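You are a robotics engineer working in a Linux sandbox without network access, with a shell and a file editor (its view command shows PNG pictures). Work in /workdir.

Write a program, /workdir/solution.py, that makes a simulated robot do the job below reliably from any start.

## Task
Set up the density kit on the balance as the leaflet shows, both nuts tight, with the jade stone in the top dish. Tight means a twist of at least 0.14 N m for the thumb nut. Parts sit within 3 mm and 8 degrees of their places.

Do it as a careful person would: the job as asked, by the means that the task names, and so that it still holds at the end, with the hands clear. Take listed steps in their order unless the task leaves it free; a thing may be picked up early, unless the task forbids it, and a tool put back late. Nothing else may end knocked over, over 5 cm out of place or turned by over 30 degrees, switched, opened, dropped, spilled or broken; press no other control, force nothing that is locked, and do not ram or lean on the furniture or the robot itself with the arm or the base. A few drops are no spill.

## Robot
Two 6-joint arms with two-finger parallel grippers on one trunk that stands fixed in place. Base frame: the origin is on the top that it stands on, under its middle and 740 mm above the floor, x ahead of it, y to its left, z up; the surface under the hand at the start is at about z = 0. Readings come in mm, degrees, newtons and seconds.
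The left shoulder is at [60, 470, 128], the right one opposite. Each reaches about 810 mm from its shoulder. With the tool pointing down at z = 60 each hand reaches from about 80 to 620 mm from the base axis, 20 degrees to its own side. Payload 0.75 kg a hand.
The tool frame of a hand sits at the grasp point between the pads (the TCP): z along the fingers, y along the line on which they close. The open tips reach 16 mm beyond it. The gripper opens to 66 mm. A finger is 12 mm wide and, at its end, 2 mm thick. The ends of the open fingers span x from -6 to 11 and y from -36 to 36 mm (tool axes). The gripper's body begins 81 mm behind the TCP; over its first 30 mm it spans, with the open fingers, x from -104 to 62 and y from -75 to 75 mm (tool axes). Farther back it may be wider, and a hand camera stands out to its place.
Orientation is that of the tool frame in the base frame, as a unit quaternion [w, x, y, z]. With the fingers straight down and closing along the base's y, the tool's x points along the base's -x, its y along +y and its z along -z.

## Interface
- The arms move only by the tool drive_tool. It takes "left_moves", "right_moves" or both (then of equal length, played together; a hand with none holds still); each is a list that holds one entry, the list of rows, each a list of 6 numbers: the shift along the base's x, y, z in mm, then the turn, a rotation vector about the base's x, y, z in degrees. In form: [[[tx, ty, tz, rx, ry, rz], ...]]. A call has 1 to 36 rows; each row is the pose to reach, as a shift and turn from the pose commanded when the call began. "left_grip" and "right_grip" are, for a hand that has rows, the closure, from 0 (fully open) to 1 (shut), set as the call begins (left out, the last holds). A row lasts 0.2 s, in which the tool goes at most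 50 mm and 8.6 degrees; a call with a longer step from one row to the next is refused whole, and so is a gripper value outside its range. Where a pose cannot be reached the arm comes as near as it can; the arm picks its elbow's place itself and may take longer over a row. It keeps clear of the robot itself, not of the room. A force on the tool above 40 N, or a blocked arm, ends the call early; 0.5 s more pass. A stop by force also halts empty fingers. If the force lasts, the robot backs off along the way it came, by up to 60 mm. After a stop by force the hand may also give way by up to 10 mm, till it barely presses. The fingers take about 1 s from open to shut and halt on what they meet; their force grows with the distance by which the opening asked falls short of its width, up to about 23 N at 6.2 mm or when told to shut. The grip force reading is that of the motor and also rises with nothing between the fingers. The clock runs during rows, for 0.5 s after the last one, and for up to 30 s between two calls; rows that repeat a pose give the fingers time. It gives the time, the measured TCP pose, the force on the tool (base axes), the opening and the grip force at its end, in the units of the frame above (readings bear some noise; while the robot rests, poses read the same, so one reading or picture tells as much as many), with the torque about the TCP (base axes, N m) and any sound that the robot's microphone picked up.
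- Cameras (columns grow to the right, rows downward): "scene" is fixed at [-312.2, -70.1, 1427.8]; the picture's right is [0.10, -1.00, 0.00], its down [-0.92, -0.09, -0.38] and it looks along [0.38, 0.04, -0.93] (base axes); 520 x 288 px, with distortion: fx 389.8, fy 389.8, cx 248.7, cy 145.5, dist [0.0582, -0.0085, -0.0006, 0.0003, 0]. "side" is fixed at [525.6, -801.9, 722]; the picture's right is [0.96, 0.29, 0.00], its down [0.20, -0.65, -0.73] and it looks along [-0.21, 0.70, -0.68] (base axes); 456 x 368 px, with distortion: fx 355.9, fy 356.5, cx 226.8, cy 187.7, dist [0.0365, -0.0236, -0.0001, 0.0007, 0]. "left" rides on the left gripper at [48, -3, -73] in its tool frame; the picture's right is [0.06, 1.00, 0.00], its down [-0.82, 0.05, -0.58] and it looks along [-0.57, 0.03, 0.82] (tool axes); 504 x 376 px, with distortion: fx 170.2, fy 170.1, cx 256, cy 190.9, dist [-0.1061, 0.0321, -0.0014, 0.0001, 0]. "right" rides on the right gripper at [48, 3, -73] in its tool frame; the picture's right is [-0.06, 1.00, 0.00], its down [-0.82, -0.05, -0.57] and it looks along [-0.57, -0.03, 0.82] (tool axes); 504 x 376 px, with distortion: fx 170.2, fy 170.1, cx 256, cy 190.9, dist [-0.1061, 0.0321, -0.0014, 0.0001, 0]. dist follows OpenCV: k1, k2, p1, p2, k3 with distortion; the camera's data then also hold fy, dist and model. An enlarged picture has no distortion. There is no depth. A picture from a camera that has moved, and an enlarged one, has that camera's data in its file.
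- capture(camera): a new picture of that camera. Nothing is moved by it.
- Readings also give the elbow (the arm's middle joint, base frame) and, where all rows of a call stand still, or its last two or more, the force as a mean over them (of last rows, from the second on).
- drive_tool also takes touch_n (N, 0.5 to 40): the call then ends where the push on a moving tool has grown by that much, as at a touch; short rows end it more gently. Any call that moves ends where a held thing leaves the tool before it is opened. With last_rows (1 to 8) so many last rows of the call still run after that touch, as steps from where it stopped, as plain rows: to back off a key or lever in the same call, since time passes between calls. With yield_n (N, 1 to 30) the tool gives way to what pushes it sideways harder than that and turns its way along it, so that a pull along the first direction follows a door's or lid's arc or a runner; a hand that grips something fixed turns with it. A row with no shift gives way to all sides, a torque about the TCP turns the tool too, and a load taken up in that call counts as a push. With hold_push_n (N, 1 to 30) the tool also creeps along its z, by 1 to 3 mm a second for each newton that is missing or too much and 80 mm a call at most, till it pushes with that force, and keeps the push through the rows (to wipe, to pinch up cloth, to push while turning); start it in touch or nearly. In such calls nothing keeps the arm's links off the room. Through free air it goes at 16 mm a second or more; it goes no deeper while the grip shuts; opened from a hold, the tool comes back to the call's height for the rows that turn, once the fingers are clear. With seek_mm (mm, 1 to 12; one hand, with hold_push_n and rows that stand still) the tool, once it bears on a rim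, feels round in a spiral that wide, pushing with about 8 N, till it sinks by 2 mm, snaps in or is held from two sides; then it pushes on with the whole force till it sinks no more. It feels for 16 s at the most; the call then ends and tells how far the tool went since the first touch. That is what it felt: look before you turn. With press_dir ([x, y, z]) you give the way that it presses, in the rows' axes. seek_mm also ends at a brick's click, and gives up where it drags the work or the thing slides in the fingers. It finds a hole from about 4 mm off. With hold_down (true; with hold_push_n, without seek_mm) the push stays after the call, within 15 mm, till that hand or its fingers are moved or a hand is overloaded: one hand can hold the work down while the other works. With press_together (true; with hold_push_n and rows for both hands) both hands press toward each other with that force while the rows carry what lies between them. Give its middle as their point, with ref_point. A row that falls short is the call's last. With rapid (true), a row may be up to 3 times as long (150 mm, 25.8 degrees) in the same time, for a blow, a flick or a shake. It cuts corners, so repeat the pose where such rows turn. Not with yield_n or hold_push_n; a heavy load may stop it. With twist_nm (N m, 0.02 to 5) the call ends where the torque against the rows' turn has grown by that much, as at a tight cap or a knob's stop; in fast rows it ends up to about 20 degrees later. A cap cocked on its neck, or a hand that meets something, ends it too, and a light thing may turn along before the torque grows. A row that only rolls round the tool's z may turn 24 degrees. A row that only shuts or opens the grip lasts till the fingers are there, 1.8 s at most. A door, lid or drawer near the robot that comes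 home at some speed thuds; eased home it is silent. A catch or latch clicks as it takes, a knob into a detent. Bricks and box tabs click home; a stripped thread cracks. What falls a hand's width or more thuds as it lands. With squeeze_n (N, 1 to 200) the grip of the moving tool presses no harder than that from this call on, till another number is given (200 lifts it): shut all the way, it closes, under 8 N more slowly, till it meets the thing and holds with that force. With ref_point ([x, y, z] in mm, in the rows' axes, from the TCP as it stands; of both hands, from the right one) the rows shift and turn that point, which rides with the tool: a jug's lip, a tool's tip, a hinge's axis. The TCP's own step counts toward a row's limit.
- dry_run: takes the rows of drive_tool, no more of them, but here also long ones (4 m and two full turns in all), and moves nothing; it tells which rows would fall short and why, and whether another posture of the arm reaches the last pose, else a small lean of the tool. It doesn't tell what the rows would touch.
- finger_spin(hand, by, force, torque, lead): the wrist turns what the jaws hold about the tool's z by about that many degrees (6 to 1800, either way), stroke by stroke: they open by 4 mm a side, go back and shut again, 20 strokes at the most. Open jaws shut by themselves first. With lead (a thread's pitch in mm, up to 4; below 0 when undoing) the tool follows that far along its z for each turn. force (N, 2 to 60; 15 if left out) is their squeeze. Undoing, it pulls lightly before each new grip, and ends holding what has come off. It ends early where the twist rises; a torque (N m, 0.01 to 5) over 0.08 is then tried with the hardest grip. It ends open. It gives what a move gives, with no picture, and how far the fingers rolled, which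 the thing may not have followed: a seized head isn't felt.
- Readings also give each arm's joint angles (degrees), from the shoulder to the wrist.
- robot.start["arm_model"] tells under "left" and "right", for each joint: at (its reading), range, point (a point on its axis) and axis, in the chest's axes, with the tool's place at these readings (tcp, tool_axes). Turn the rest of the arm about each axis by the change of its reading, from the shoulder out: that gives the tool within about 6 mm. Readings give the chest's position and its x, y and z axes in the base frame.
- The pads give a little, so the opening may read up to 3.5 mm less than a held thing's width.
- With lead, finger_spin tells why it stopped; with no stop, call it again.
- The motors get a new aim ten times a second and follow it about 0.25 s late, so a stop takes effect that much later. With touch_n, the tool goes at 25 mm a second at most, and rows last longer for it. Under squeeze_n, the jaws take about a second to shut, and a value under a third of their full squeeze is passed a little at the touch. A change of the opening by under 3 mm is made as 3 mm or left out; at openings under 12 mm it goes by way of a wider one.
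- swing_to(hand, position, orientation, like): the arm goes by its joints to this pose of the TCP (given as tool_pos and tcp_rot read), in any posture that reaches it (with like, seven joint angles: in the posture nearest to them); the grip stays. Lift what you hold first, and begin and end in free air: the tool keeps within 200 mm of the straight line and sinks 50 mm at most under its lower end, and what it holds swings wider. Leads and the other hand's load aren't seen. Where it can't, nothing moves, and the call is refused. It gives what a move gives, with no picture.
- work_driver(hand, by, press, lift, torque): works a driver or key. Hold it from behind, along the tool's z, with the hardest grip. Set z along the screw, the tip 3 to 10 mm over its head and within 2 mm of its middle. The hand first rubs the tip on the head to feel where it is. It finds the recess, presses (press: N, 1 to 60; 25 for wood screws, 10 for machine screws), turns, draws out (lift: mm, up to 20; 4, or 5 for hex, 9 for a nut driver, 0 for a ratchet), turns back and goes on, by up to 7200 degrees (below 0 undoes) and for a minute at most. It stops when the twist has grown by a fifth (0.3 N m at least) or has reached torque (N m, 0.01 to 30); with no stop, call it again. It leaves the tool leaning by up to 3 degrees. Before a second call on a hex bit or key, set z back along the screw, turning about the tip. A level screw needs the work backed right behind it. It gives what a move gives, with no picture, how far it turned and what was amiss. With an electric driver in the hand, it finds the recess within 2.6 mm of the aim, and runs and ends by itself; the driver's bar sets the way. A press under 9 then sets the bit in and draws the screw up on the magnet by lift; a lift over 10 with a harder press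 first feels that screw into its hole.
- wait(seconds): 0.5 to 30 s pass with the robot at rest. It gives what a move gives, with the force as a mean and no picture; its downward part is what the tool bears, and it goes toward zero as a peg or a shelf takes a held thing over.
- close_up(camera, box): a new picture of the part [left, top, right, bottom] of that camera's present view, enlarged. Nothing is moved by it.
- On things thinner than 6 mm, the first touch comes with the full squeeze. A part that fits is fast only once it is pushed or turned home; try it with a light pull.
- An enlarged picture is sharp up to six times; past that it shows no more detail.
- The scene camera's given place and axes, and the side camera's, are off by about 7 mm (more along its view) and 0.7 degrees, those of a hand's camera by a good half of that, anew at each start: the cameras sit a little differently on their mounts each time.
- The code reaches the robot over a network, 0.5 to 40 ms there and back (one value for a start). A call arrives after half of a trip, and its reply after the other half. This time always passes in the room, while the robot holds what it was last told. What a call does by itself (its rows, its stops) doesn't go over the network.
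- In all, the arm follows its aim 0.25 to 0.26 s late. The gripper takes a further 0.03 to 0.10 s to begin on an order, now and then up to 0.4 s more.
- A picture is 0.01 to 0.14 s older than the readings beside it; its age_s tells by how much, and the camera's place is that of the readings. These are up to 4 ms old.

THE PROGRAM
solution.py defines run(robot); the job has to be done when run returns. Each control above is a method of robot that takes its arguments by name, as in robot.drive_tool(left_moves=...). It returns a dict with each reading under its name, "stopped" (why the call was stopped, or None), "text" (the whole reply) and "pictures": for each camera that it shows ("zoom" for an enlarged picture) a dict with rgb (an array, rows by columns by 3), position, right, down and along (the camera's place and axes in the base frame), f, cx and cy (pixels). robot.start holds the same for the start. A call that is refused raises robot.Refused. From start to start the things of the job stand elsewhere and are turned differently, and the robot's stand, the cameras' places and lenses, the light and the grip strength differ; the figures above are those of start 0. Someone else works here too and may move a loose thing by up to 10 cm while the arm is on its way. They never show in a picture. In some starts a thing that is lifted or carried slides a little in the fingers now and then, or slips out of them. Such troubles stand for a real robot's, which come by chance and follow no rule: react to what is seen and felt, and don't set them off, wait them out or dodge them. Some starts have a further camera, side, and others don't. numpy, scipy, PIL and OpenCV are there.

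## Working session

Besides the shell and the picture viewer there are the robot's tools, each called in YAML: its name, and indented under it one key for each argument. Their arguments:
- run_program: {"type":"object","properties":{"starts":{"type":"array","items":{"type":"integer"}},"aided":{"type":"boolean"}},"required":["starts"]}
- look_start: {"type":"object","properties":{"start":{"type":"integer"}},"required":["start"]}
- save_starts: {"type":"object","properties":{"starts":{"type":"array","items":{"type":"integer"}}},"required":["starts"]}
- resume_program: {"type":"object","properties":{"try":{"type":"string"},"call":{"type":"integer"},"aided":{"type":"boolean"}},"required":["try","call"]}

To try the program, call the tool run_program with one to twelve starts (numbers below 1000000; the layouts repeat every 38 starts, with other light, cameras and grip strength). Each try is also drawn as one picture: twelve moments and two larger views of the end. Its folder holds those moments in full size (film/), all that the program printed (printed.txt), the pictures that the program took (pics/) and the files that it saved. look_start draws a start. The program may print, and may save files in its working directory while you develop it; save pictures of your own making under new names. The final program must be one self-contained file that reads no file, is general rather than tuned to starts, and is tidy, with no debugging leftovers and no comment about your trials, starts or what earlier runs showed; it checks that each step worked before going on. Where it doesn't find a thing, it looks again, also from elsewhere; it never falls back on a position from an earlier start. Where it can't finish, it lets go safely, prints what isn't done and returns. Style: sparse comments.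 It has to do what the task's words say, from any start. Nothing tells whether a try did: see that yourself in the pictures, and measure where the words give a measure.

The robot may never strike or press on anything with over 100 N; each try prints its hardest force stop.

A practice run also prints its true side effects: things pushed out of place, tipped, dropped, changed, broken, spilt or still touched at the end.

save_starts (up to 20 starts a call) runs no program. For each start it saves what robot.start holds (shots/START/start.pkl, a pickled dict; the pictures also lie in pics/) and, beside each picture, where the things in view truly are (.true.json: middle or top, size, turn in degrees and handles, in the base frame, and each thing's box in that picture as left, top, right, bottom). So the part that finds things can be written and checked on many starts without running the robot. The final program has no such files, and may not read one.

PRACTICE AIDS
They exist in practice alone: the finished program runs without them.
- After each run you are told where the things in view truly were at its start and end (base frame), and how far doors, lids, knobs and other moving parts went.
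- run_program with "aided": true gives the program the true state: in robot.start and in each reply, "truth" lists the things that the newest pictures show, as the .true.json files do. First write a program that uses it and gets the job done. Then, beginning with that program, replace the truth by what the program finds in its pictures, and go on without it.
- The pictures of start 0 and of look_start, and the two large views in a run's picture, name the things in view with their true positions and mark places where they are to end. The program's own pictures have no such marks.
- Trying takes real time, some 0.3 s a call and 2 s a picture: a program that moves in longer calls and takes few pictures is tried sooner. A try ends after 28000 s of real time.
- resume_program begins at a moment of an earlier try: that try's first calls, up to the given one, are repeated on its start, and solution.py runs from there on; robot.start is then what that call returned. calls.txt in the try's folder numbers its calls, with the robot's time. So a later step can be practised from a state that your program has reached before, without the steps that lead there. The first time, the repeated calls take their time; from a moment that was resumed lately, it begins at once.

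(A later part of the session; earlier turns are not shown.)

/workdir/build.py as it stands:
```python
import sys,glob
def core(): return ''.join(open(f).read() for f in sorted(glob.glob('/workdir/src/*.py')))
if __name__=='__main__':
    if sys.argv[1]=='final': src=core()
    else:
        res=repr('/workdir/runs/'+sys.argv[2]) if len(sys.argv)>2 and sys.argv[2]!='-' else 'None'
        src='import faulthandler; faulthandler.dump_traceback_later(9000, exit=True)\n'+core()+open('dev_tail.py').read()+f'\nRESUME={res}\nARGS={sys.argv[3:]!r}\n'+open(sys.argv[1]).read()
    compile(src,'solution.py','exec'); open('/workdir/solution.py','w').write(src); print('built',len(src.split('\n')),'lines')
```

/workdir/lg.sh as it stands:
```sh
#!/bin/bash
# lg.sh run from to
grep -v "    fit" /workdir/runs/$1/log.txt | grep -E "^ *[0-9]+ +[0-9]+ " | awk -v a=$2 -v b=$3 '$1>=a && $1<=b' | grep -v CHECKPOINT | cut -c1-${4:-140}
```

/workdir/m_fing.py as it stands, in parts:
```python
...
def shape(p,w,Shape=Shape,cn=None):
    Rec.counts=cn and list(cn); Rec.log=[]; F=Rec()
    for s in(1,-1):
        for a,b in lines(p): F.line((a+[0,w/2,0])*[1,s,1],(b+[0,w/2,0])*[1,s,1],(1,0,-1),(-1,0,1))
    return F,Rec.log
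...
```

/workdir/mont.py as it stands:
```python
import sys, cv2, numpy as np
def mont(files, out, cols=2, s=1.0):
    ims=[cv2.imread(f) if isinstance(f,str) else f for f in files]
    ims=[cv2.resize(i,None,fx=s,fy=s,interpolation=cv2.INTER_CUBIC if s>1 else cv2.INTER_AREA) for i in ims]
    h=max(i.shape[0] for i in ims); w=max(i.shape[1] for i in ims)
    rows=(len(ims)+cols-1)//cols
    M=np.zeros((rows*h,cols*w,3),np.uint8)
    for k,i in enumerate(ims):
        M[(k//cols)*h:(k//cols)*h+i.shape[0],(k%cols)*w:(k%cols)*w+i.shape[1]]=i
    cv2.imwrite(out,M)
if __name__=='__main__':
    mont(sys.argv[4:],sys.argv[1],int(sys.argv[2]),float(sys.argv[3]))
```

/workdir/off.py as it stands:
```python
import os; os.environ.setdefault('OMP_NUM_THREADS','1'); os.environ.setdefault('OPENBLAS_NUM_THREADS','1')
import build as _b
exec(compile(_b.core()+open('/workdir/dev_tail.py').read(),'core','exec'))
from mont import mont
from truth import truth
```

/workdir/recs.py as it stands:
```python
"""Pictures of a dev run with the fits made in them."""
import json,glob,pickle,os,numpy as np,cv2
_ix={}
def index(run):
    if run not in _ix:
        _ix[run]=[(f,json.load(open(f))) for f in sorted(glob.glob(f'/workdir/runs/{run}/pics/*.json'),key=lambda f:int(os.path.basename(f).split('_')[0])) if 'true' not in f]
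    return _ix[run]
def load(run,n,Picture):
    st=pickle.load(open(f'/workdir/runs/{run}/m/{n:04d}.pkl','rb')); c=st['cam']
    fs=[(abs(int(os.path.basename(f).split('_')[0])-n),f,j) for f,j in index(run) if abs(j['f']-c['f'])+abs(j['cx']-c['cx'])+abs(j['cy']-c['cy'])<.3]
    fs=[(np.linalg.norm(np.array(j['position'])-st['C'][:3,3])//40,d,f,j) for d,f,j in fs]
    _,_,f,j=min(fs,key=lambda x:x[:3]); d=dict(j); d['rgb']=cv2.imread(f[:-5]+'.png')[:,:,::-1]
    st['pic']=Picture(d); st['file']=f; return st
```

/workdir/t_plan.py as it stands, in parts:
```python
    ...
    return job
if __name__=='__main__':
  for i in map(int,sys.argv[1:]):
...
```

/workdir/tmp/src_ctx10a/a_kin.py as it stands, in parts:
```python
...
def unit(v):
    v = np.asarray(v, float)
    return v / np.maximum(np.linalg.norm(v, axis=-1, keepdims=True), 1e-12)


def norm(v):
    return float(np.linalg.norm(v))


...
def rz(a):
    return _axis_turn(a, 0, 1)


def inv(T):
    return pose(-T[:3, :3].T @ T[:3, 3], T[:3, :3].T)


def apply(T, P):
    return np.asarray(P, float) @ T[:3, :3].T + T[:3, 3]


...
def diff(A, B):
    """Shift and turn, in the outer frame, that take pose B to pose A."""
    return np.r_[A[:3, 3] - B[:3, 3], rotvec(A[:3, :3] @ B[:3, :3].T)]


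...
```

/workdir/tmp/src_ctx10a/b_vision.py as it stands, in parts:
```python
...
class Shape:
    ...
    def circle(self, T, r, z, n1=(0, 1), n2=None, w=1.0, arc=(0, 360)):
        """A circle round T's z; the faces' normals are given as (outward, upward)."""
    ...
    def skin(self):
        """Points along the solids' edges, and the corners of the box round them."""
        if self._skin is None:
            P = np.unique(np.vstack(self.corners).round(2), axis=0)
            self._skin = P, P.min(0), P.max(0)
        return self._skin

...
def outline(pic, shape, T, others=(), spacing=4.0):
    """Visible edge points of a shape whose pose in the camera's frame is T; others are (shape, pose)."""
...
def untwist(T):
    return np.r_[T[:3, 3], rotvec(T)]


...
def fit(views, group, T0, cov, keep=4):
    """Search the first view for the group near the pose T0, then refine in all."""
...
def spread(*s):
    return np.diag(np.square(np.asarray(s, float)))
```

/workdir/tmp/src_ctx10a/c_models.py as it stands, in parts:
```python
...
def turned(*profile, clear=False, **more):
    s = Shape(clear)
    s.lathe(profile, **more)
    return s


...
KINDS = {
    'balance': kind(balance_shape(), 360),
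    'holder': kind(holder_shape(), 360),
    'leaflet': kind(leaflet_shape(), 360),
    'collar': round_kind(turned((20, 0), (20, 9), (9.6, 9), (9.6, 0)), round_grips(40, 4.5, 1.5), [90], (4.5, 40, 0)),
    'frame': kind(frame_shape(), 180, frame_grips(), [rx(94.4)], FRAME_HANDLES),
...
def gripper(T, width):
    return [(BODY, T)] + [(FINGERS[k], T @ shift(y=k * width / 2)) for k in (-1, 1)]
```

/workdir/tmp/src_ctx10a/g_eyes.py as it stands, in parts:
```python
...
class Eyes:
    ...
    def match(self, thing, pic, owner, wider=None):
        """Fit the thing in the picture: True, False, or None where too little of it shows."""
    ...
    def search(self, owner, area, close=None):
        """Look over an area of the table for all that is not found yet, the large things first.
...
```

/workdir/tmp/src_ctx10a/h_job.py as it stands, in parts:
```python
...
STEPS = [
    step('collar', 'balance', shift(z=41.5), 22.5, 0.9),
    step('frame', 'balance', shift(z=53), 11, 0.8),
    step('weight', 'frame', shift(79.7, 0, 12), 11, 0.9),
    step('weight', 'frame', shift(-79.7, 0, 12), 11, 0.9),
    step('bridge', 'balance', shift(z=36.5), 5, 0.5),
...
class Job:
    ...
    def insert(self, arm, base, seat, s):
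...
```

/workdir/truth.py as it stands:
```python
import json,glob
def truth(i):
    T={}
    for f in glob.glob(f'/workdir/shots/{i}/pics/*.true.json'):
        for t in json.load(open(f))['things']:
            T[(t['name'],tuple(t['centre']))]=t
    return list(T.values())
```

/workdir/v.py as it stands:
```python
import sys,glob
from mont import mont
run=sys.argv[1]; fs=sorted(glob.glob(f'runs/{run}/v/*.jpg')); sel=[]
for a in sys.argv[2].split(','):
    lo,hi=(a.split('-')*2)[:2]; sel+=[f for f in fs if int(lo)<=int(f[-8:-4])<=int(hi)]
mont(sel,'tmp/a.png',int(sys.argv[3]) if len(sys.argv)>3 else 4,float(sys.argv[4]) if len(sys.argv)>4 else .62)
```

```bash
cd /workdir && sed -n 1,330p src/b_vision.py
```

```text
# ---------------------------------------------------------------- solid models
class Shape:
    """Edges to match in pictures, and convex solids that hide things and take up room."""

    def __init__(self, clear=False):
        self.rows, self.cones, self.solids, self.blocks, self.corners, self.count_edges = [], [], [], [], [], 0
        self.clear, self._edges, self._skin = clear, None, None

    def count(self, length):
        return max(3, int(round(length / 0.8)))

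    def _add(self, P, D, A, B, ds, w):
        n = len(P)
        cols = [np.broadcast_to(np.asarray(c, float), (n, 3)) for c in (P, D, A, B)]
        self.rows.append(np.hstack(cols + [np.full((n, 3), (ds, w, self.count_edges))]))
        self.count_edges += 1

    def line(self, a, b, n1, n2=None, w=1.0):
        a, b = np.asarray(a, float), np.asarray(b, float)
        n = self.count(norm(b - a))
        P = a + np.outer((np.arange(n) + 0.5) / n, b - a)
        self._add(P, unit(b - a), n1, n1 if n2 is None else n2, norm(b - a) / n, w)

    def loop(self, corners, normal=UP, w=1.0):
        for a, b in zip(corners, np.roll(corners, -1, axis=0)):
            self.line(a, b, normal, w=w)

    def circle(self, T, r, z, n1=(0, 1), n2=None, w=1.0, arc=(0, 360)):
        """A circle round T's z; the faces' normals are given as (outward, upward)."""
        span = np.radians(arc[1] - arc[0])
        n = max(self.count(span * r), int(span * 6))
        a = np.radians(arc[0]) + span * (np.arange(n) + 0.5) / n
        R = T[:3, :3]
        out = np.c_[np.cos(a), np.sin(a)] @ R[:, :2].T
        A, B = (m[0] * out + m[1] * R[:, 2] for m in (n1, n1 if n2 is None else n2))
        self._add(T[:3, 3] + r * out + z * R[:, 2], np.cross(R[:, 2], out), A, B, span * r / n, w)

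    def lathe(self, profile, T=np.eye(4), w=1.0, skip=(), smooth=()):
        """A turned body; the profile of (radius, height) runs up the outside and in over the top.

        Its smooth corners show only as part of the silhouette."""
        p = np.asarray(profile, float)
        d = unit(np.diff(p, axis=0))
        N = np.c_[d[:, 1], -d[:, 0]]
        bore, floor = p[p[:, 1] == p[:, 1].max()][-1, 0], p[-1, 1]
        for i, (r, z) in enumerate(p):
            if r > 0 and i not in skip:
                self.circle(T, r, z, N[max(i - 1, 0)], N[min(i, len(N) - 1)], -w if i in smooth else w)
        for (r0, z0), (r1, z1) in zip(p[:-1], p[1:]):
            if z1 - z0 > 0.05:
                if z1 - z0 > 1.6:
                    self.cones.append((T, r0, z0, r1, z1, w, self.count(z1 - z0)))
                for low, high, hole in ((z0, min(z1, floor), 0), (max(z0, floor), z1, bore)):
                    if high > low:
                        self.rod(min(r0, r1), low, high, T, hole)

    def rod(self, r, z0, z1, T=np.eye(4), bore=0.0):
        self.solids.append(('rod', inv(T), r, z0, z1, bore))
        a = np.linspace(0, 2 * np.pi, 4 + min(int(1.3 * r), 28), endpoint=False)
        sides = [apply(T, [(x, y, z0), (x, y, z1)]) for x, y in r * np.c_[np.cos(a), np.sin(a)]]
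        self.blocks.append(np.vstack(sides))
        for k, ends in enumerate(sides):
            self._trace(*ends, 12 if k % 3 == 0 else 1e4)

    def _trace(self, a, b, gap):
        self.corners.append(np.linspace(a, b, 2 + int(norm(b - a) / gap)))

    def hull(self, points, w=1.0, solid=True, keep=None):
        """A convex body. keep(a, b) picks the edges that show."""
        P = np.asarray(points, float)
        H = ConvexHull(P)
        if solid:
            self.solids.append(('hull', np.unique(H.equations.round(6), axis=0)))
            self.blocks.append(P)
        found = []
        for i, near in enumerate(H.neighbors):
            for j in near[near > i]:
                if H.equations[i, :3] @ H.equations[j, :3] < 0.999:
                    found.append((*sorted(set(H.simplices[i]) & set(H.simplices[j])), i, j))
        for a, b, i, j in sorted(found):
            if solid:
                self._trace(P[a], P[b], max(5.0, norm(P[a] - P[b]) / 30))
            if w and (keep is None or keep(P[a], P[b])):
                self.line(P[a], P[b], H.equations[i, :3], H.equations[j, :3], w)

    def box(self, xs, ys, zs, **more):
        self.hull([(x, y, z) for x in xs for y in ys for z in zs], **more)

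    def edges(self, eye):
        """Rows of point, tangent, two face normals, spacing, weight and edge number, as seen from eye."""
        if self._edges is None:
            self._edges = np.vstack(self.rows) if self.rows else np.zeros((0, 15))
        out = [self._edges]
        for k, (T, r0, z0, r1, z1, w, n) in enumerate(self.cones):
            e = apply(inv(T), eye)
            reach = r0 + (r1 - r0) * (e[2] - z0) / (z1 - z0)
            half = np.arccos(np.clip(reach / max(np.hypot(e[0], e[1]), 1e-6), -1, 1))
            for s in (0, 1):
                a = np.arctan2(e[1], e[0]) + (2 * s - 1) * half
                A, B = apply(T, [[r * np.cos(a), r * np.sin(a), z] for r, z in ((r0, z0), (r1, z1))])
                P = A + np.outer((np.arange(n) + 0.5) / n, B - A)
                v = unit(eye - P)
                tail = (norm(B - A) / n, w * (0.2 < half < 2.9), self.count_edges + 2 * k + s)
                out.append(np.hstack([P, np.tile(unit(B - A), (n, 1)), v, -v, np.tile(tail, (n, 1))]))
        return np.vstack(out)

    def hides(self, P, eye, inset=0.12):
        """Whether the sight lines from the points to the eye pass through a solid."""
        hit = np.zeros(len(P), bool)
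        V = eye - P
        low, high = self.skin()[1:]
        to = (low + high) / 2 - P
        t = np.clip((to * V).sum(1) / (V * V).sum(1), 0, 1)
        if self.clear or not (np.linalg.norm(to - t[:, None] * V, axis=1) < norm(high - low) / 2).any():
            return hit
        with np.errstate(divide='ignore', invalid='ignore'):
            for s in self.solids:
                if s[0] == 'hull':
                    rate = V @ s[1][:, :3].T
                    t = -(P @ s[1][:, :3].T + s[1][:, 3] + inset) / np.where(rate == 0, 1e-12, rate)
                    lo = np.where(rate < 0, t, 0).max(1)
                    hi = np.where(rate >= 0, t, 1).min(1)
                else:
                    p, v = apply(s[1], P), V @ s[1][:3, :3].T + 1e-9
                    a, b = (v[:, :2] ** 2).sum(1), (p[:, :2] * v[:, :2]).sum(1)
                    root = np.sqrt(b * b - a * ((p[:, :2] ** 2).sum(1) - (s[2] - inset) ** 2))
                    t0, t1 = (s[3] + inset - p[:, 2]) / v[:, 2], (s[4] - inset - p[:, 2]) / v[:, 2]
                    lo = np.maximum((-b - root) / a, np.minimum(t0, t1))
                    hi = np.minimum((-b + root) / a, np.maximum(t0, t1))
                    if s[5]:
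                        wide = [np.hypot(*(p + t[:, None] * v)[:, :2].T) for t in (np.maximum(lo, 0), np.minimum(hi, 1))]
                        hi = np.where(np.maximum(*wide) < s[5] + abs(inset), lo, hi)
                hit |= np.maximum(lo, 0) < np.minimum(hi, 1)
        return hit

    def skin(self):
        """Points along the solids' edges, and the corners of the box round them."""
        if self._skin is None:
            P = np.unique(np.vstack(self.corners).round(2), axis=0)
            self._skin = P, P.min(0), P.max(0)
        return self._skin

    def distance(self, P, limit):
        """About how near the points come to the solids, up to the limit."""
        low, high = self.skin()[1:]
        P = P[((P > low - limit) & (P < high + limit)).all(1)]
        if not len(P):
            return limit
        d = np.full(len(P), float(limit))
        for s in self.solids:
            if s[0] == 'hull':
                d = np.minimum(d, (P @ s[1][:, :3].T + s[1][:, 3]).max(1))
            else:
                p = apply(s[1], P)
                r = np.hypot(p[:, 0], p[:, 1])
                side = np.maximum(r - s[2], s[5] - r) if s[5] else r - s[2]
                end = np.maximum(s[3] - p[:, 2], p[:, 2] - s[4])
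                d = np.minimum(d, np.where((side > 0) & (end > 0), np.hypot(side, end), np.maximum(side, end)))
        return float(d.min())


def gap(a, A, b, B, limit):
    """The room between the shapes a and b at the poses A and B, up to the limit."""
    (Pa, a0, a1), (Pb, b0, b1) = a.skin(), b.skin()
    if norm(apply(A, (a0 + a1) / 2) - apply(B, (b0 + b1) / 2)) > (norm(a1 - a0) + norm(b1 - b0)) / 2 + limit:
        return limit
    T = inv(B) @ A
    return min(b.distance(apply(T, Pa), limit), a.distance(apply(inv(T), Pb), limit))


# ---------------------------------------------------------------- pictures
class Picture:
    def __init__(self, data):
        self.rgb = np.ascontiguousarray(data['rgb'])
        self.h, self.w = self.rgb.shape[:2]
        self.f = np.array([data['f'], data.get('fy', data['f'])])
        self.c = np.array([data['cx'], data['cy']])
        self.dist = np.array(data.get('dist', np.zeros(5)), float)
        U, _, Vt = np.linalg.svd(np.c_[data['right'], data['down'], data['along']])
        self.given = pose(data['position'], U @ Vt)
        # The square root evens out the grain between light and dark parts.
        self.img = cv2.GaussianBlur(np.sqrt(self.rgb.astype(np.float32) + 12) * 22, (0, 0), 0.6)
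        self.grain = max(0.25, float(np.median(np.abs(np.diff(self.img[::3], axis=1)))))
        self.claimed, self._slopes = np.zeros((self.h, self.w), np.float32), {}

    def claim(self, o):
        """Marks the outline's edges as explained, so that other things do not latch onto them."""
        ends = np.round(16 * np.stack([o.u - 3 * o.t, o.u + 3 * o.t], 1)).astype(np.int32)
        cv2.polylines(self.claimed, list(ends), False, 1.0, 2, shift=4)

    def cover(self, parts):
        """The pixels that the shapes, at their poses in the camera's frame, fill."""
        mask = np.zeros((self.h, self.w), np.uint8)
        for shape, T in parts:
            for P in (apply(T, block) for block in shape.blocks):
                if P[:, 2].min() > 5:
                    cv2.fillConvexPoly(mask, cv2.convexHull(np.round(self.project(P)).astype(np.int32)), 1)
        return mask

    def project(self, P):
        """Pixels of points given in the camera's frame."""
        z = np.maximum(P[..., 2], 1e-3)
        x, y = np.clip(P[..., 0] / z, -9, 9), np.clip(P[..., 1] / z, -9, 9)
        if self.dist.any():
            k1, k2, p1, p2, k3 = self.dist
            r2 = np.minimum(x * x + y * y, 5.0 if k2 >= 0 else 1.5)
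            g = 1 + r2 * (k1 + r2 * (k2 + r2 * k3))
            x, y = x * g + 2 * p1 * x * y + p2 * (r2 + 2 * x * x), y * g + p1 * (r2 + 2 * y * y) + 2 * p2 * x * y
        return np.stack([x, y], -1) * self.f + self.c

    def inside(self, u, margin=3):
        return ((u > margin) & (u < np.array([self.w, self.h]) - 1 - margin)).all(-1)

    def pick(self, img, u):
        flat = np.asarray(u, np.float32).reshape(u.shape[0], -1, 2)
        return cv2.remap(img, flat, None, cv2.INTER_LINEAR, borderMode=cv2.BORDER_REPLICATE)

    def tensor(self):
        """The picture's gradient at each pixel, as the two parts of its doubled direction, weighed by its strength."""
        sums = np.zeros((3, self.h, self.w), np.float32)
        for k in range(3):
            g = cv2.GaussianBlur(self.img[..., k], (0, 0), 0.9)
            gx, gy = (cv2.Sobel(g, cv2.CV_32F, i, 1 - i, ksize=3, scale=1 / 8) for i in (1, 0))
            for total, a, b in zip(sums, (gx, gx, gy), (gx, gy, gy)):
                total += cv2.GaussianBlur(a * b / 3, (0, 0), 0.8)
        xx, xy, yy = sums
        total = xx + yy + (0.7 * self.grain) ** 2
        weight = np.sqrt(50 + 50 * total / (total + 9)) / total
        return (xx - yy) * weight, 2 * xy * weight

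    def slopes(self, blur):
        """How surely (in hundredths) an edge runs through each pixel, for normals in 12 directions."""
        if blur not in self._slopes:
            self._slopes = dict(list(self._slopes.items())[-1:])
            (c, s), maps = self.tensor(), np.empty((12, self.h, self.w), np.int8)
            for k, a in enumerate(np.radians(np.arange(12) * 30)):
                m = np.maximum(cv2.addWeighted(c, np.cos(a), s, np.sin(a), 0), 0) ** 2
                if blur:
                    m = cv2.GaussianBlur(cv2.dilate(m, np.ones((2 * blur + 1,) * 2, np.uint8)), (0, 0), 0.6 * blur)
                maps[k] = cv2.addWeighted(m, 1, cv2.blur(m, (25 + 8 * blur,) * 2), -0.5, 0, dtype=cv2.CV_8S)
            self._slopes[blur] = maps
        return self._slopes[blur]


def stitch(tiles):
    """One picture from enlarged parts of the same view."""
    f, (h, w) = tiles[0]['f'], tiles[0]['rgb'].shape[:2]
    spans = np.vstack([(np.array([(0, 0), (w, h)]) - (t['cx'], t['cy'])) * f / t['f'] for t in tiles])
    low, size = spans.min(0), tuple(int(n) for n in np.ptp(spans, axis=0))
    ramp = np.outer(*[np.minimum(np.arange(n) + 1, n - np.arange(n)) for n in (h, w)]).astype(np.float32)[..., None]
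    total = np.zeros((*size[::-1], 4), np.float32)
    for t in tiles:
        k = f / t['f']
        M = np.c_[k * np.eye(2), -low - k * np.array([t['cx'], t['cy']])]
        total += cv2.warpAffine(np.dstack([t['rgb'] * ramp, ramp]), M, size)
    rgb = np.dstack([(total[..., k] / (total[..., 3] + 1e-6)).astype(np.uint8) for k in range(3)])
    return dict(tiles[0], rgb=rgb, cx=-low[0], cy=-low[1])


def outline(pic, shape, T, others=(), spacing=4.0):
    """Visible edge points of a shape whose pose in the camera's frame is T; others are (shape, pose)."""
    eye = inv(T)[:3, 3]
    E = shape.edges(eye)
    v = unit(eye - E[:, :3])
    f1, f2 = (v * E[:, 6:9]).sum(1), (v * E[:, 9:12]).sum(1)
    P = apply(T, E[:, :3])
    u = pic.project(P)
    t = (pic.project(apply(T, E[:, :3] + 0.05 * E[:, 3:6])) - u) / 0.05
    speed = np.linalg.norm(t, axis=1)
    weight = np.where(np.minimum(f1, f2) < 0, np.abs(E[:, 13]), 0.7 * E[:, 13])
    ok = (np.maximum(f1, f2) > 0.03) & (P[:, 2] > 15) & pic.inside(u) & (weight > 0)
    run = np.cumsum(speed * E[:, 12] * ok) / spacing
    i = np.flatnonzero(ok & (np.diff(np.floor(run), prepend=-1) > 0))
    i = i[~shape.hides(E[i, :3], eye)]
    for other, S in others:
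        if len(i):
            i = i[~other.hides(apply(inv(S), P[i]), inv(S)[:3, 3], -0.6)]
    t = unit(t[i])
    return SimpleNamespace(index=i, X=E[i, :3], u=u[i], t=t, n=np.c_[-t[:, 1], t[:, 0]], w=weight[i],
                           edge=E[i, 14].astype(int), scale=pic.f[0] / P[i, 2])


def edges_near(pic, o, reach, most=5):
    """For each outline point: offsets and strengths of the picture's edges along its normal."""
    d = np.arange(-reach - 1.5, reach + 1.51, 0.5)
    along = np.array([-2.0, -1.0, 0.0, 1.0, 2.0])
    u = (o.u[:, None, None] + d[:, None, None] * o.n[:, None, None] + along[:, None] * o.t[:, None, None])
    strip = pic.pick(pic.img, u).reshape(len(o.u), len(d), len(along), 3).mean(2)
    g = np.sqrt(((strip[:, 3:] + strip[:, 2:-1] - strip[:, 1:-2] - strip[:, :-3]) ** 2).mean(2)) / 2
    left, mid, right = g[:, :-2], g[:, 1:-1], g[:, 2:]
    peak = np.where((mid > left) & (mid >= right), mid, 0)
    at = d[2:-3] + 0.25 + 0.25 * (right - left) / np.maximum(2 * mid - left - right, 1e-6)
    top = np.argsort(-peak, axis=1)[:, :most]
    at, peak = np.take_along_axis(at, top, 1), np.take_along_axis(peak, top, 1)
    sure = peak ** 3 / (peak ** 3 + (1.3 * pic.grain) ** 3)
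    sure = sure * (0.45 + 0.55 * peak / (peak + 6))
    at = np.where(peak > 0, at, 0)
    u = o.u[:, None] + at[..., None] * o.n[:, None]
    return at, sure * pic.inside(u, 1) * (1 - 0.7 * pic.pick(pic.claimed, u))


def twist(x):
    return pose(x[:3], turn(x[3:])[:3, :3])


def untwist(T):
    return np.r_[T[:3, 3], rotvec(T)]


def pixel_rates(pic, T, o):
    """Shift of the outline along its normals for a small twist of the shape in its own frame."""
    P = apply(T, o.X)
    G = np.stack([((pic.project(P + 0.01 * T[:3, k]) - o.u) * o.n).sum(1) for k in range(3)], 1) / 0.01
    return np.hstack([G, np.radians(np.cross(o.X, G))])


def solve_edges(J, at, sure, w, info, mean, spreads):
    """Annealed robust fit of the parameters x, so that J x meets the edges; info and mean are the prior."""
    x = np.zeros(J.shape[1])
    for s in spreads:
        p = sure * np.exp(-0.5 * ((at - (J @ x)[:, None]) / s) ** 2)
        total = p.sum(1)
        target = (p * at).sum(1) / np.maximum(total, 1e-9)
        weight = w * total / (total + 0.25) / (s * s + 0.3)
        H = J.T @ (J * weight[:, None])
        x = np.linalg.solve(H + info, J.T @ (weight * target) + info @ mean)
    return x, H, total, target
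```

```bash
cd /workdir && cat > tmp/crop.py <<'E'
import sys; sys.path.insert(0,'/workdir')
from off import *
import recs
def crop(run,n,name,size=420,shape=None,pad=1.35,plain=False):
    st=recs.load(run,n,Picture); r=[r for r in st['recs'] if r['name']==name]
    if not r: return None
    r=r[-1]; pic=st['pic']; sh=shape or KINDS[name].shape; o=outline(pic,sh,r['T'],(),5)
    if len(o.u)<5: return None
    c=(o.u.min(0)+o.u.max(0))/2; h=np.ptp(o.u,axis=0).max()/2*pad; k=size/(2*h)
    M=np.array([[k,0,size/2-k*c[0]],[0,k,size/2-k*c[1]]]); im=cv2.warpAffine(pic.rgb[:,:,::-1].copy(),M,(size,size),flags=cv2.INTER_CUBIC)
    if not plain:
        for u in o.u: cv2.circle(im,tuple(int(round(a*8)) for a in M[:,:2]@u+M[:,2]),9,(0,0,255),-1,cv2.LINE_AA,3)
    cv2.putText(im,'%s %d %.2f %.1fpx/mm'%(run[-7:],n,r['score'],o.scale.mean()),(4,14),0,.45,(0,255,255),1,cv2.LINE_AA); return im
if __name__=='__main__':
    ims=[]
    for a in sys.argv[2:]:
        run,ns=a.split(':')
        for n in ns.split(','): ims.append(crop(run,int(n.rstrip('p')),sys.argv[1],plain=n.endswith('p')))
    ims=[i for i in ims if i is not None]; ims+=[ims[0]*0]*(-len(ims)%4)
    cv2.imwrite('/workdir/tmp/a.png',np.vstack([np.hstack(ims[i:i+4]) for i in range(0,len(ims),4)]))
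E
ls runs/032_start15/m | awk '$1+0>=112 && $1+0<=160' | tr '\n' ' '; python3 tmp/crop.py weight 032_start15:117,117p,127,127p,151,154,156,158
```

```text
0114.pkl 0116.pkl 0118.pkl 0124.pkl 0126.pkl 0127.pkl 0130.pkl 0132.pkl 0134.pkl 0136.pkl 0138.pkl 0140.pkl 0142.pkl 0144.pkl 0146.pkl 0151.pkl 0154.pkl 0156.pkl 0158.pkl Traceback (most recent call last):
  File "/workdir/tmp/crop.py", line 18, in <module>
    for n in ns.split(','): ims.append(crop(run,int(n.rstrip('p')),sys.argv[1],plain=n.endswith('p')))
                                       ~~~~^^^^^^^^^^^^^^^^^^^^^^^^^^^^^^^^^^^^^^^^^^^^^^^^^^^^^^^^^^
  File "/workdir/tmp/crop.py", line 5, in crop
    st=recs.load(run,n,Picture); r=[r for r in st['recs'] if r['name']==name]
  File "/workdir/recs.py", line 9, in load
    st=pickle.load(open(f'/workdir/runs/{run}/m/{n:04d}.pkl','rb')); c=st['cam']
                   ~~~~^^^^^^^^^^^^^^^^^^^^^^^^^^^^^^^^^^^^^^^^^^^
FileNotFoundError: [Errno 2] No such file or directory: '/workdir/runs/032_start15/m/0117.pkl'
```

View /workdir/tmp/a.png

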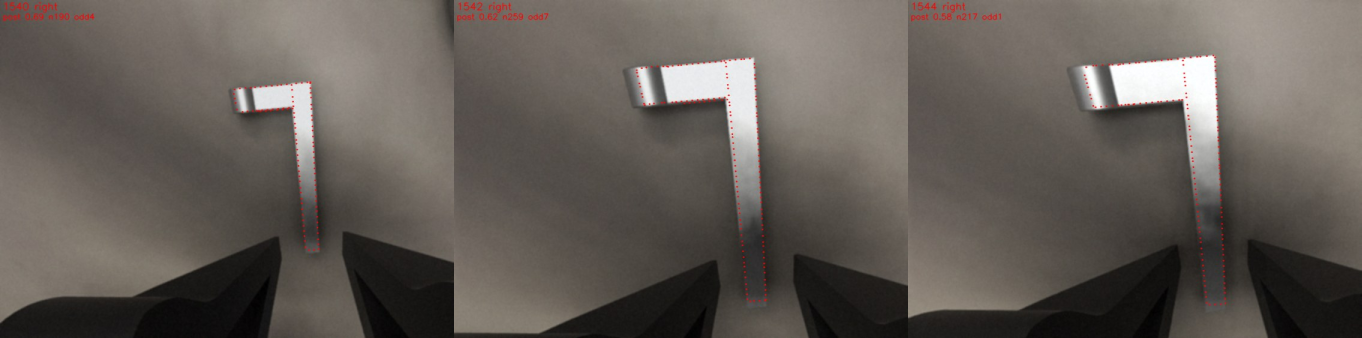

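```bash
cd /workdir && python3 tmp/crop.py weight 032_start15:118,118p,130,130p,151,151p,156,156p
```

```text
(no output)
```

View /workdir/tmp/a.png

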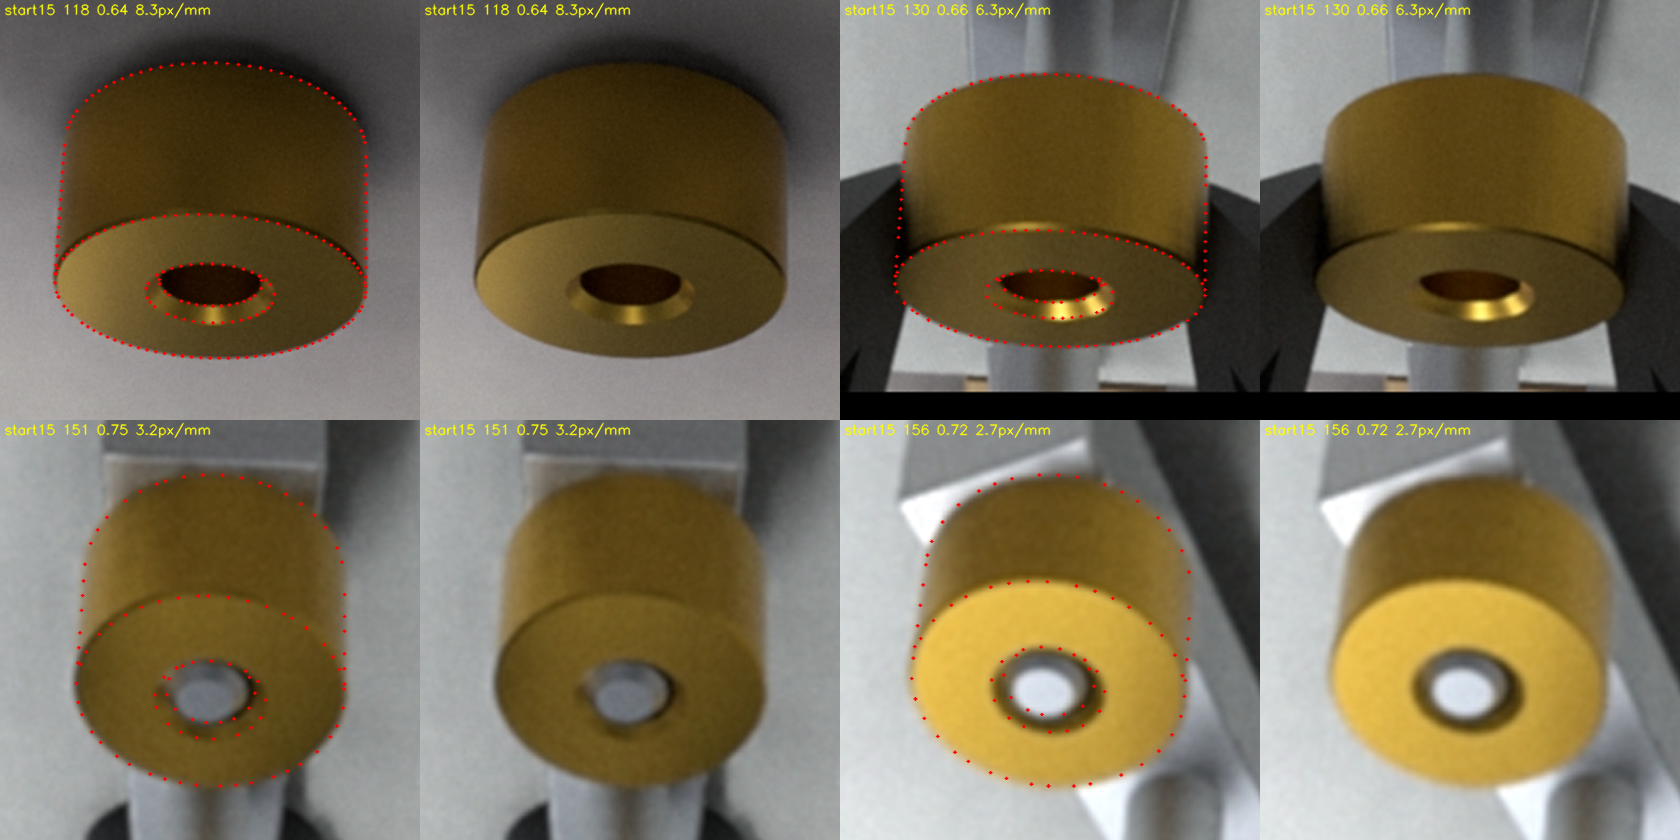

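```bash
cd /workdir && cat > tmp/bias.py <<'E'
import sys; sys.path.insert(0,'/workdir')
from off import *
import recs,random
def samples(name,runs,n=40,held=False):
    out=[]
    for run in runs:
        got=[]
        for f in sorted(glob.glob(f'/workdir/runs/{run}/m/*.pkl')):
            st=pickle.load(open(f,'rb')); R={r['name']:r for r in st['recs']}
            if st['side']=='scene' or name not in R or R[name]['held']!=held or R[name]['score']<.5 or R[name]['count']<35: continue
            if (R[name]['score']>.5) and 'balance' in R and R['balance']['score']>.45: got.append((run,int(f[-8:-4])))
        random.Random(1).shuffle(got); out+=got[:n//len(runs)+1]
    return out
def prep(name,run,n):
    st=recs.load(run,n,Picture); r=[r for r in st['recs'] if r['name']==name][-1]; th=st['things']
    best=None
    for s in [s for s in STEPS if s.name==name]:
        B=[T for nm,T in th if nm==s.base][0]
        for seat in ([s.seat,rz(180)@s.seat] if name=='post' else [s.seat]):
          for S in KINDS[name].turns:
            X=B@seat@S; d=norm(diff(X,r['T'])[:3])+norm(diff(X,r['T'])[3:])/20
            if best is None or d<best[0]: best=d,X
    X=best[1]
    if norm(diff(X,r['T'])[:3])>6: return None
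    oth=[(KINDS[nm].shape,T) for nm,T in th if not(nm==name and norm((T-X)[:3,3])<15)]
    for side,T,w in st['hands']: oth+=gripper(T,w)[side==st['side']:]
    return st['pic'],X,oth
def bias(shape,data):
    out=[]
    for pic,X,oth in data:
        pic.claimed[:]=0
        f=fit([(pic,np.eye(4),oth)],[(shape,np.eye(4))],X,spread(3,3,3,.7,.7,.3))
        if f and f.score>.4:
            m=np.mean(shape.skin()[1:],0); p=apply(X,m); d=apply(f.T,m)-p; up=unit(X[:3,2]-unit(p)*(unit(p)@X[:3,2])); out.append((100*d@unit(p)/norm(p),d@up,f.score))
    out=np.array(out); return 'n%d depth%% med %.2f mad %.2f  up %.2f mad %.2f score %.3f'%(len(out),np.median(out[:,0]),1.48*np.median(abs(out[:,0]-np.median(out[:,0]))),np.median(out[:,1]),1.48*np.median(abs(out[:,1]-np.median(out[:,1]))),out[:,2].mean())
RUNS=[os.path.basename(d) for d in sorted(glob.glob('/workdir/runs/032_*'))]
def data(name,n=40): return [d for d in (prep(name,*s) for s in samples(name,RUNS,n)) if d]
if __name__=='__main__':
    for name in sys.argv[1:]: print(name,bias(KINDS[name].shape,data(name)),flush=True)
E
timeout 550 python3 tmp/bias.py weight collar nut dish jade beaker bridge bar post thermometer hanger frame
```

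```text
Traceback (most recent call last):
  File "/workdir/tmp/bias.py", line 36, in <module>
    RUNS=[os.path.basename(d) for d in sorted(glob.glob('/workdir/runs/032_*'))]
                                              ^^^^
NameError: name 'glob' is not defined. Did you forget to import 'glob'?
```

```bash
cd /workdir && sed -i 's/^import recs,random/import recs,random,glob/' tmp/bias.py && timeout 570 python3 tmp/bias.py weight collar nut dish jade beaker bridge bar post thermometer hanger frame
```

```text
weight n45 depth% med 0.71 mad 0.60  up -0.22 mad 0.32 score 0.730
collar n22 depth% med 0.31 mad 0.36  up -0.09 mad 0.52 score 0.755
nut n45 depth% med -0.87 mad 1.34  up 0.51 mad 0.66 score 0.640
dish n38 depth% med 0.27 mad 0.60  up -0.07 mad 0.23 score 0.653Traceback (most recent call last):
  File "/workdir/tmp/bias.py", line 39, in <module>
    for name in sys.argv[1:]: print(name,bias(KINDS[name].shape,data(name)),flush=True)
                                         ~~~~^^^^^^^^^^^^^^^^^^^^^^^^^^^^^^
  File "/workdir/tmp/bias.py", line 35, in bias
    out=np.array(out); return 'n%d depth%% med %.2f mad %.2f  up %.2f mad %.2f score %.3f'%(len(out),np.median(out[:,0]),1.48*np.median(abs(out[:,0]-np.median(out[:,0]))),np.median(out[:,1]),1.48*np.median(abs(out[:,1]-np.median(out[:,1]))),out[:,2].mean())
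                                                                                                               ~~~^^^^^
IndexError: too many indices for array: array is 1-dimensional, but 2 were indexed
```

```bash
cd /workdir && cat > tmp/bias2.py <<'E'
import sys; sys.path.insert(0,'/workdir/tmp')
import bias as B
from bias import *
def bias(shape,data,sd=3):
    out=[]
    for pic,X,oth in data:
        m=np.mean(shape.skin()[1:],0); p=apply(X,m); r=unit(p)@X[:3,:3]
        cov=spread(.7,.7,.7,.7,.7,.3); cov[:3,:3]+=np.outer(r,r)*(0.05*norm(p))**2
        f=fit([(pic,np.eye(4),oth)],[(shape,np.eye(4))],X,cov)
        if f and f.score>.4:
            d=apply(f.T,m)-p; up=unit(X[:3,2]-unit(p)*(unit(p)@X[:3,2])); out.append((100*d@unit(p)/norm(p),d@up,f.score))
    if not out: return 'none'
    out=np.array(out); return 'n%d depth%% med %.2f mad %.2f  up %.2f mad %.2f score %.3f'%(len(out),np.median(out[:,0]),1.48*np.median(abs(out[:,0]-np.median(out[:,0]))),np.median(out[:,1]),1.48*np.median(abs(out[:,1]-np.median(out[:,1]))),out[:,2].mean())
if __name__=='__main__':
    D=data('weight',60)
    print('old',bias(KINDS['weight'].shape,D))
    for c in (.3,.5,.7):
        for skip in ((5,),(1,5)):
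            print(c,skip,bias(turned((12,0),(12,12-c),(12-c,12),(5,12),(4,11),(4,0),skip=skip),D),flush=True)
        print(c,'smooth',bias(turned((12,0),(12,12-c),(12-c,12),(5,12),(4,11),(4,0),skip=(5,),smooth=(1,)),D),flush=True)
    for name in 'collar nut dish beaker bridge bar post thermometer hanger frame'.split(): print(name,bias(KINDS[name].shape,data(name)),flush=True)
E
timeout 570 python3 tmp/bias2.py
```

```text
old n63 depth% med 1.41 mad 0.65  up -0.19 mad 0.25 score 0.753
0.3 (5,) n63 depth% med 0.74 mad 0.71  up -0.17 mad 0.26 score 0.727
0.3 (1, 5) n63 depth% med 0.49 mad 0.79  up -0.15 mad 0.23 score 0.717
0.3 smooth n63 depth% med 0.80 mad 0.72  up -0.17 mad 0.25 score 0.749
0.5 (5,) n63 depth% med 0.30 mad 0.88  up -0.13 mad 0.22 score 0.695
0.5 (1, 5) n63 depth% med 0.22 mad 1.10  up -0.13 mad 0.22 score 0.674
0.5 smooth n63 depth% med 0.30 mad 1.01  up -0.14 mad 0.25 score 0.714
0.7 (5,) n63 depth% med 0.15 mad 0.95  up -0.09 mad 0.25 score 0.652
0.7 (1, 5) n63 depth% med 0.00 mad 1.30  up -0.07 mad 0.21 score 0.622
0.7 smooth n63 depth% med 0.04 mad 1.02  up -0.09 mad 0.23 score 0.669
collar n22 depth% med 0.62 mad 0.49  up -0.07 mad 0.44 score 0.763
nut n43 depth% med -0.85 mad 1.74  up 0.47 mad 0.62 score 0.643
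dish n38 depth% med 0.29 mad 0.54  up -0.04 mad 0.24 score 0.657
beaker n45 depth% med -0.48 mad 0.47  up -0.22 mad 0.49 score 0.661
bridge n45 depth% med 0.72 mad 0.24  up -0.28 mad 0.39 score 0.629
bar n45 depth% med 0.33 mad 0.53  up -0.08 mad 0.41 score 0.811
post n44 depth% med 0.85 mad 0.87  up 0.12 mad 0.20 score 0.664
thermometer n45 depth% med -0.29 mad 0.84  up 0.15 mad 0.22 score 0.717
hanger n44 depth% med -0.67 mad 1.28  up 0.44 mad 0.27 score 0.665
frame n45 depth% med -0.14 mad 0.53  up -0.07 mad 0.45 score 0.625
```

```bash
cd /workdir && cat > tmp/bias3.py <<'E'
import sys; sys.path.insert(0,'/workdir/tmp')
from bias import *
S=samples('weight',RUNS,45,True); shapes={c:turned((12,0),(12,12-c),(12-c,12),(5,12),(4,11),(4,0),skip=(5,),smooth=(1,)) for c in (.3,.45,.6)}; shapes[0]=KINDS['weight'].shape
out={c:[] for c in shapes}
for run,n in S:
    st=recs.load(run,n,Picture); r=[r for r in st['recs'] if r['name']=='weight'][-1]; X=r['T']; oth=[]
    for side,T,w in st['hands']: oth+=gripper(T,w)[side==st['side']:]
    for c,sh in shapes.items():
        f=fit([(st['pic'],np.eye(4),oth)],[(sh,np.eye(4))],X,spread(2,2,2,1,1,.1)); H=[T for side,T,w in st['hands'] if side==st['side']][0]
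        out[c].append(np.r_[(inv(H)@f.T)[:3,3]-(inv(H)@X)[:3,3],f.score,untwist(inv(X)@f.T)[:3]])
for c in out: print(c,np.median(out[c],0),np.std(out[c],0))
E
timeout 570 python3 tmp/bias3.py; ./lg.sh 032_start19 2541 2606 120 | awk 'NR<8 || NR>25';  ./lg.sh 032_start17 655 700 150
```

```text
0.3 [-0.09  0.    0.08  0.74  0.12  0.    0.  ] [0.09 0.04 0.18 0.05 0.18 0.04 0.06]
0.45 [-0.12 -0.    0.1   0.71  0.16 -0.    0.01] [0.07 0.04 0.17 0.05 0.17 0.04 0.06]
0.6 [-0.14 -0.    0.09  0.66  0.17 -0.    0.03] [0.08 0.03 0.18 0.06 0.18 0.02 0.07]
0 [-0.01  0.    0.03  0.78  0.03  0.   -0.01] [0.07 0.04 0.15 0.05 0.16 0.04 0.05]
2541  3238 insert right dish q [52. 18. 66.  1. 86. -2.]
2543  3251 see_seat> miss [ 2.66 -0.09] h 28.7 yaw 0.0 tilt 0.7 sd [0.4 0.2 0.5] F [-2.4, -4.3, -1.3]
2544  3255 see_seat> miss [ 3.08 -0.25] h 28.3 yaw 0.0 tilt 1.2 sd [0.3 0.2 0.4] F [-2.4, -4.3, -1.3]
2547  3265 see_seat> miss [0.63 0.35] h 14.6 yaw -0.0 tilt 0.3 sd [0.3 0.1 0.4] F [7.6, 8.4, 3.1]
2549  3272 see_seat> miss [0.63 0.02] h 7.6 yaw 0.0 tilt 0.2 sd [0.2 0.1 0.4] F [7.3, 7.4, 4.5]
2551  3280 see_seat> miss [-0.39 -0.74] h 8.1 yaw -0.0 tilt 0.4 sd [0.2 0.1 0.3] F [7.0, 8.5, 3.9]
2553  3287 see_seat> miss [-0.26  0.47] h 7.9 yaw -0.0 tilt 0.3 sd [0.2 0.1 0.3] F [7.2, 8.1, 3.2]
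2591  3440 see_seat> miss [0.58 0.51] h 7.7 yaw 0.0 tilt 0.2 sd [0.2 0.1 0.3] F [7.1, 7.8, 3.1]
2593  3448 see_seat> miss [ 1.63 -1.11] h 8.0 yaw 0.0 tilt 0.4 sd [0.2 0.1 0.3] F [7.2, 7.5, 3.9]
2595  3456 see_seat> miss [-2.21  2.16] h 7.2 yaw 0.0 tilt 0.4 sd [0.2 0.1 0.3] F [6.4, 8.6, 4.0]
2597  3464 see_seat> miss [1.57 2.04] h 9.7 yaw 0.0 tilt 0.3 sd [0.2 0.1 0.3] F [5.8, 6.6, 3.1]
2599  3469 TROUBLE Trouble('the dish does not go in') insert<mount<advance
2599  3469 === STEP (12, 'dish') clock 1554.5
2600  3471 insert right dish q [55. 18. 67. -5. 87. 30.]
2602  3477 see_seat> miss [1.13 0.16] h 32.7 yaw 0.0 tilt 0.7 sd [0.3 0.2 0.3] F [0.4, 0.1, 1.0]
2603  3482 see_seat> miss [0.88 0.1 ] h 32.3 yaw 0.0 tilt 0.8 sd [0.2 0.1 0.3] F [0.4, 0.1, 1.0]
2606  3493 see_seat> miss [0.74 0.92] h 17.4 yaw -0.0 tilt 0.5 sd [0.2 0.1 0.3] F [5.9, 7.4, 3.1]
 655  2531 swivel> 175..181 went 6 twist 0.09 w 20.8 F [6.1, 11.1, 5.6] grip 21.8
 656  2538 swivel> 181..194 went 13 twist 0.20 w 20.5 F [3.9, 7.9, 0.4] grip 20.9
 657  2543 swivel> 194..200 went 6 twist 0.19 w 20.5 F [6.2, 10.9, 3.9] grip 20.6
 658  2548 swivel> 200..206 went 6 twist 0.20 w 20.8 F [1.3, 1.7, -0.3] grip 22.2
 659  2553 swivel> 206..212 went 7 twist 0.10 w 20.5 F [6.5, 9.7, 5.4] grip 20.8
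 660  2558 swivel> 212..218 went 6 twist 0.13 w 20.2 F [4.3, 6.2, -0.8] grip 19.5
 661  2563 swivel> 218..224 went 6 twist 0.19 w 20.2 F [6.7, 9.3, 5.6] grip 20.9
 662  2573 swivel> 224..230 went 7 twist 0.07 w 18.8 F [5.2, 8.5, 3.5] grip 21.8
 663  2581 swivel> 230..236 went 5 twist 0.11 w 18.2 F [6.8, 9.6, 5.9] grip 19.8
 664  2590 swivel> 236..242 went 6 twist 0.15 w 18.0 F [0.3, -1.6, 0.4] grip 19.4
 665  2602 swivel> 242..248 went 7 twist -0.01 w 16.5 F [0.9, 0.5, 0.4] grip 22.0
 666  2611 swivel> 248..254 went 6 twist 0.10 w 15.0 F [4.5, 5.7, 5.3] grip 29.1
 667  2621 STOPPED stopped in row 5 (right hand): the held thing left the tool; the commanded pose is now the measured one
 667  2621 swivel> 254..260 went 6 twist -0.02 w 0.0 F [0.0, 0.1, 1.5] grip 11.1
 671  2637 swivel> 260..0 went 99 twist -0.01 w 36.0 F [6.5, 11.5, 4.7] grip 0.1
 672  2638     CATCH UP frame 0.44 -> 0.67 n770 [ 0.09  1.    0.09  0.09 -0.1   2.14]
 672  2639 see_kit> frame [-0.13 -0.35 -0.62 -0.21  0.07 -0.1 ]
 674  2643 settle> True [ 0.25 -0.66  1.64  0.16 -0.12 -0.01]
 676  2652 swivel> 0..6 went 5 twist 0.07 w 20.8 F [-4.5, -9.7, -1.2] grip 21.5
 677  2657 swivel> 6..12 went 6 twist 0.13 w 20.5 F [-5.3, -7.7, 0.5] grip 21.9
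 678  2663 swivel> 12..18 went 5 twist 0.22 w 20.5 F [-2.3, -2.5, 0.9] grip 21.6
 683  2675     CATCH UP frame 0.64 -> 0.67 n694 [-0.   -0.46  0.26 -0.1   0.07 -2.06]
 683  2676 see_kit> frame [-0.08 -0.04 -0.39 -0.09 -0.02 -2.13]
 683  2676 confirm> nut [ -0.1   0.1   0.1   0.   -0.1 105. ]
 683  2676 === STEP (11, 'hanger') clock 1234.8
 683  2676 pick right hanger tilt 30 q [ 33.  -7. 119.  -3.  38.   6.]
 689  2686 settle> True [-0.31  0.21 -0.23 -0.34  0.31 -0.03]
 693  2692 settle> True [ 0.01  0.01  1.1  -0.12 -0.01  0.26]
 693  2692 close_on [-0.58  0.02 -0.94 -0.03  0.05 -0.28]
 694  2693 close_on> width 28.5
 700  2705 settle> True [ 0.61 -0.48  0.23 -0.03  0.08  0.14]
```

```bash
cd /workdir && cat > tmp/sunk.py <<'E'
import re,sys,glob,numpy as np
R={}
for d in sorted(sum((glob.glob('/workdir/runs/%s_*'%a) for a in sys.argv[1:]),[])):
    cur=None;last=None;n=0
    for l in open(d+'/log.txt'):
        m=re.match(r" *(\d+) +\d+ insert (\w+) (\w+) q",l)
        if m: cur=m[3];n=0;done=0
        m=re.search(r"see_seat> miss \[(.*?)\] h (\S+) yaw \S+ tilt (\S+)",l)
        if m: last=[*map(float,m[1].split()),float(m[2])];n+=1
        if 'sink>' in l and last[2]<2 and not done: R.setdefault(cur,[]).append(last+[n-3]); done=1
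for k,v in R.items(): v=np.array(v); print('%-12s n%2d mean'%(k,len(v)),v.mean(0).round(2),'sd',v.std(0).round(2),'max taps',v[:,3].max())
E
python3 tmp/sunk.py 032 016 015; cd /workdir; python3 v.py 032_start15 130,144,146 3 0.75
```

```text
collar       n24 mean [ 0.75 -0.04 -0.32  2.29] sd [0.58 0.32 0.45 0.61] max taps 4.0
frame        n24 mean [ 0.08  0.01 -0.09  2.46] sd [0.27 0.22 0.23 0.82] max taps 5.0
weight       n45 mean [ 0.81 -0.08  0.04  6.04] sd [0.65 0.37 0.77 4.71] max taps 17.0
thermometer  n22 mean [ 0.84 -0.06  0.43  5.73] sd [1.02 0.56 0.48 4.66] max taps 16.0
bar          n22 mean [ 0.65 -0.27 -0.02  2.5 ] sd [0.55 0.48 0.23 1.08] max taps 6.0
nut          n44 mean [ 0.27 -0.02  0.17  2.32] sd [0.72 0.46 0.7  0.73] max taps 5.0
hanger       n21 mean [0.18 0.07 0.54 2.24] sd [0.47 0.4  0.29 0.53] max taps 4.0
dish         n19 mean [ 0.14 -0.12  0.32  2.11] sd [0.36 0.9  0.34 0.45] max taps 4.0
beaker       n18 mean [ 0.06 -0.14  0.51  2.89] sd [0.67 0.6  0.29 1.37] max taps 7.0
post         n15 mean [ 0.04 -0.23  0.72  4.13] sd [0.25 0.51 0.73 2.03] max taps 8.0
bridge       n11 mean [ 0.19 -0.03 -0.76  4.09] sd [0.4  0.54 0.87 3.58] max taps 14.0
```

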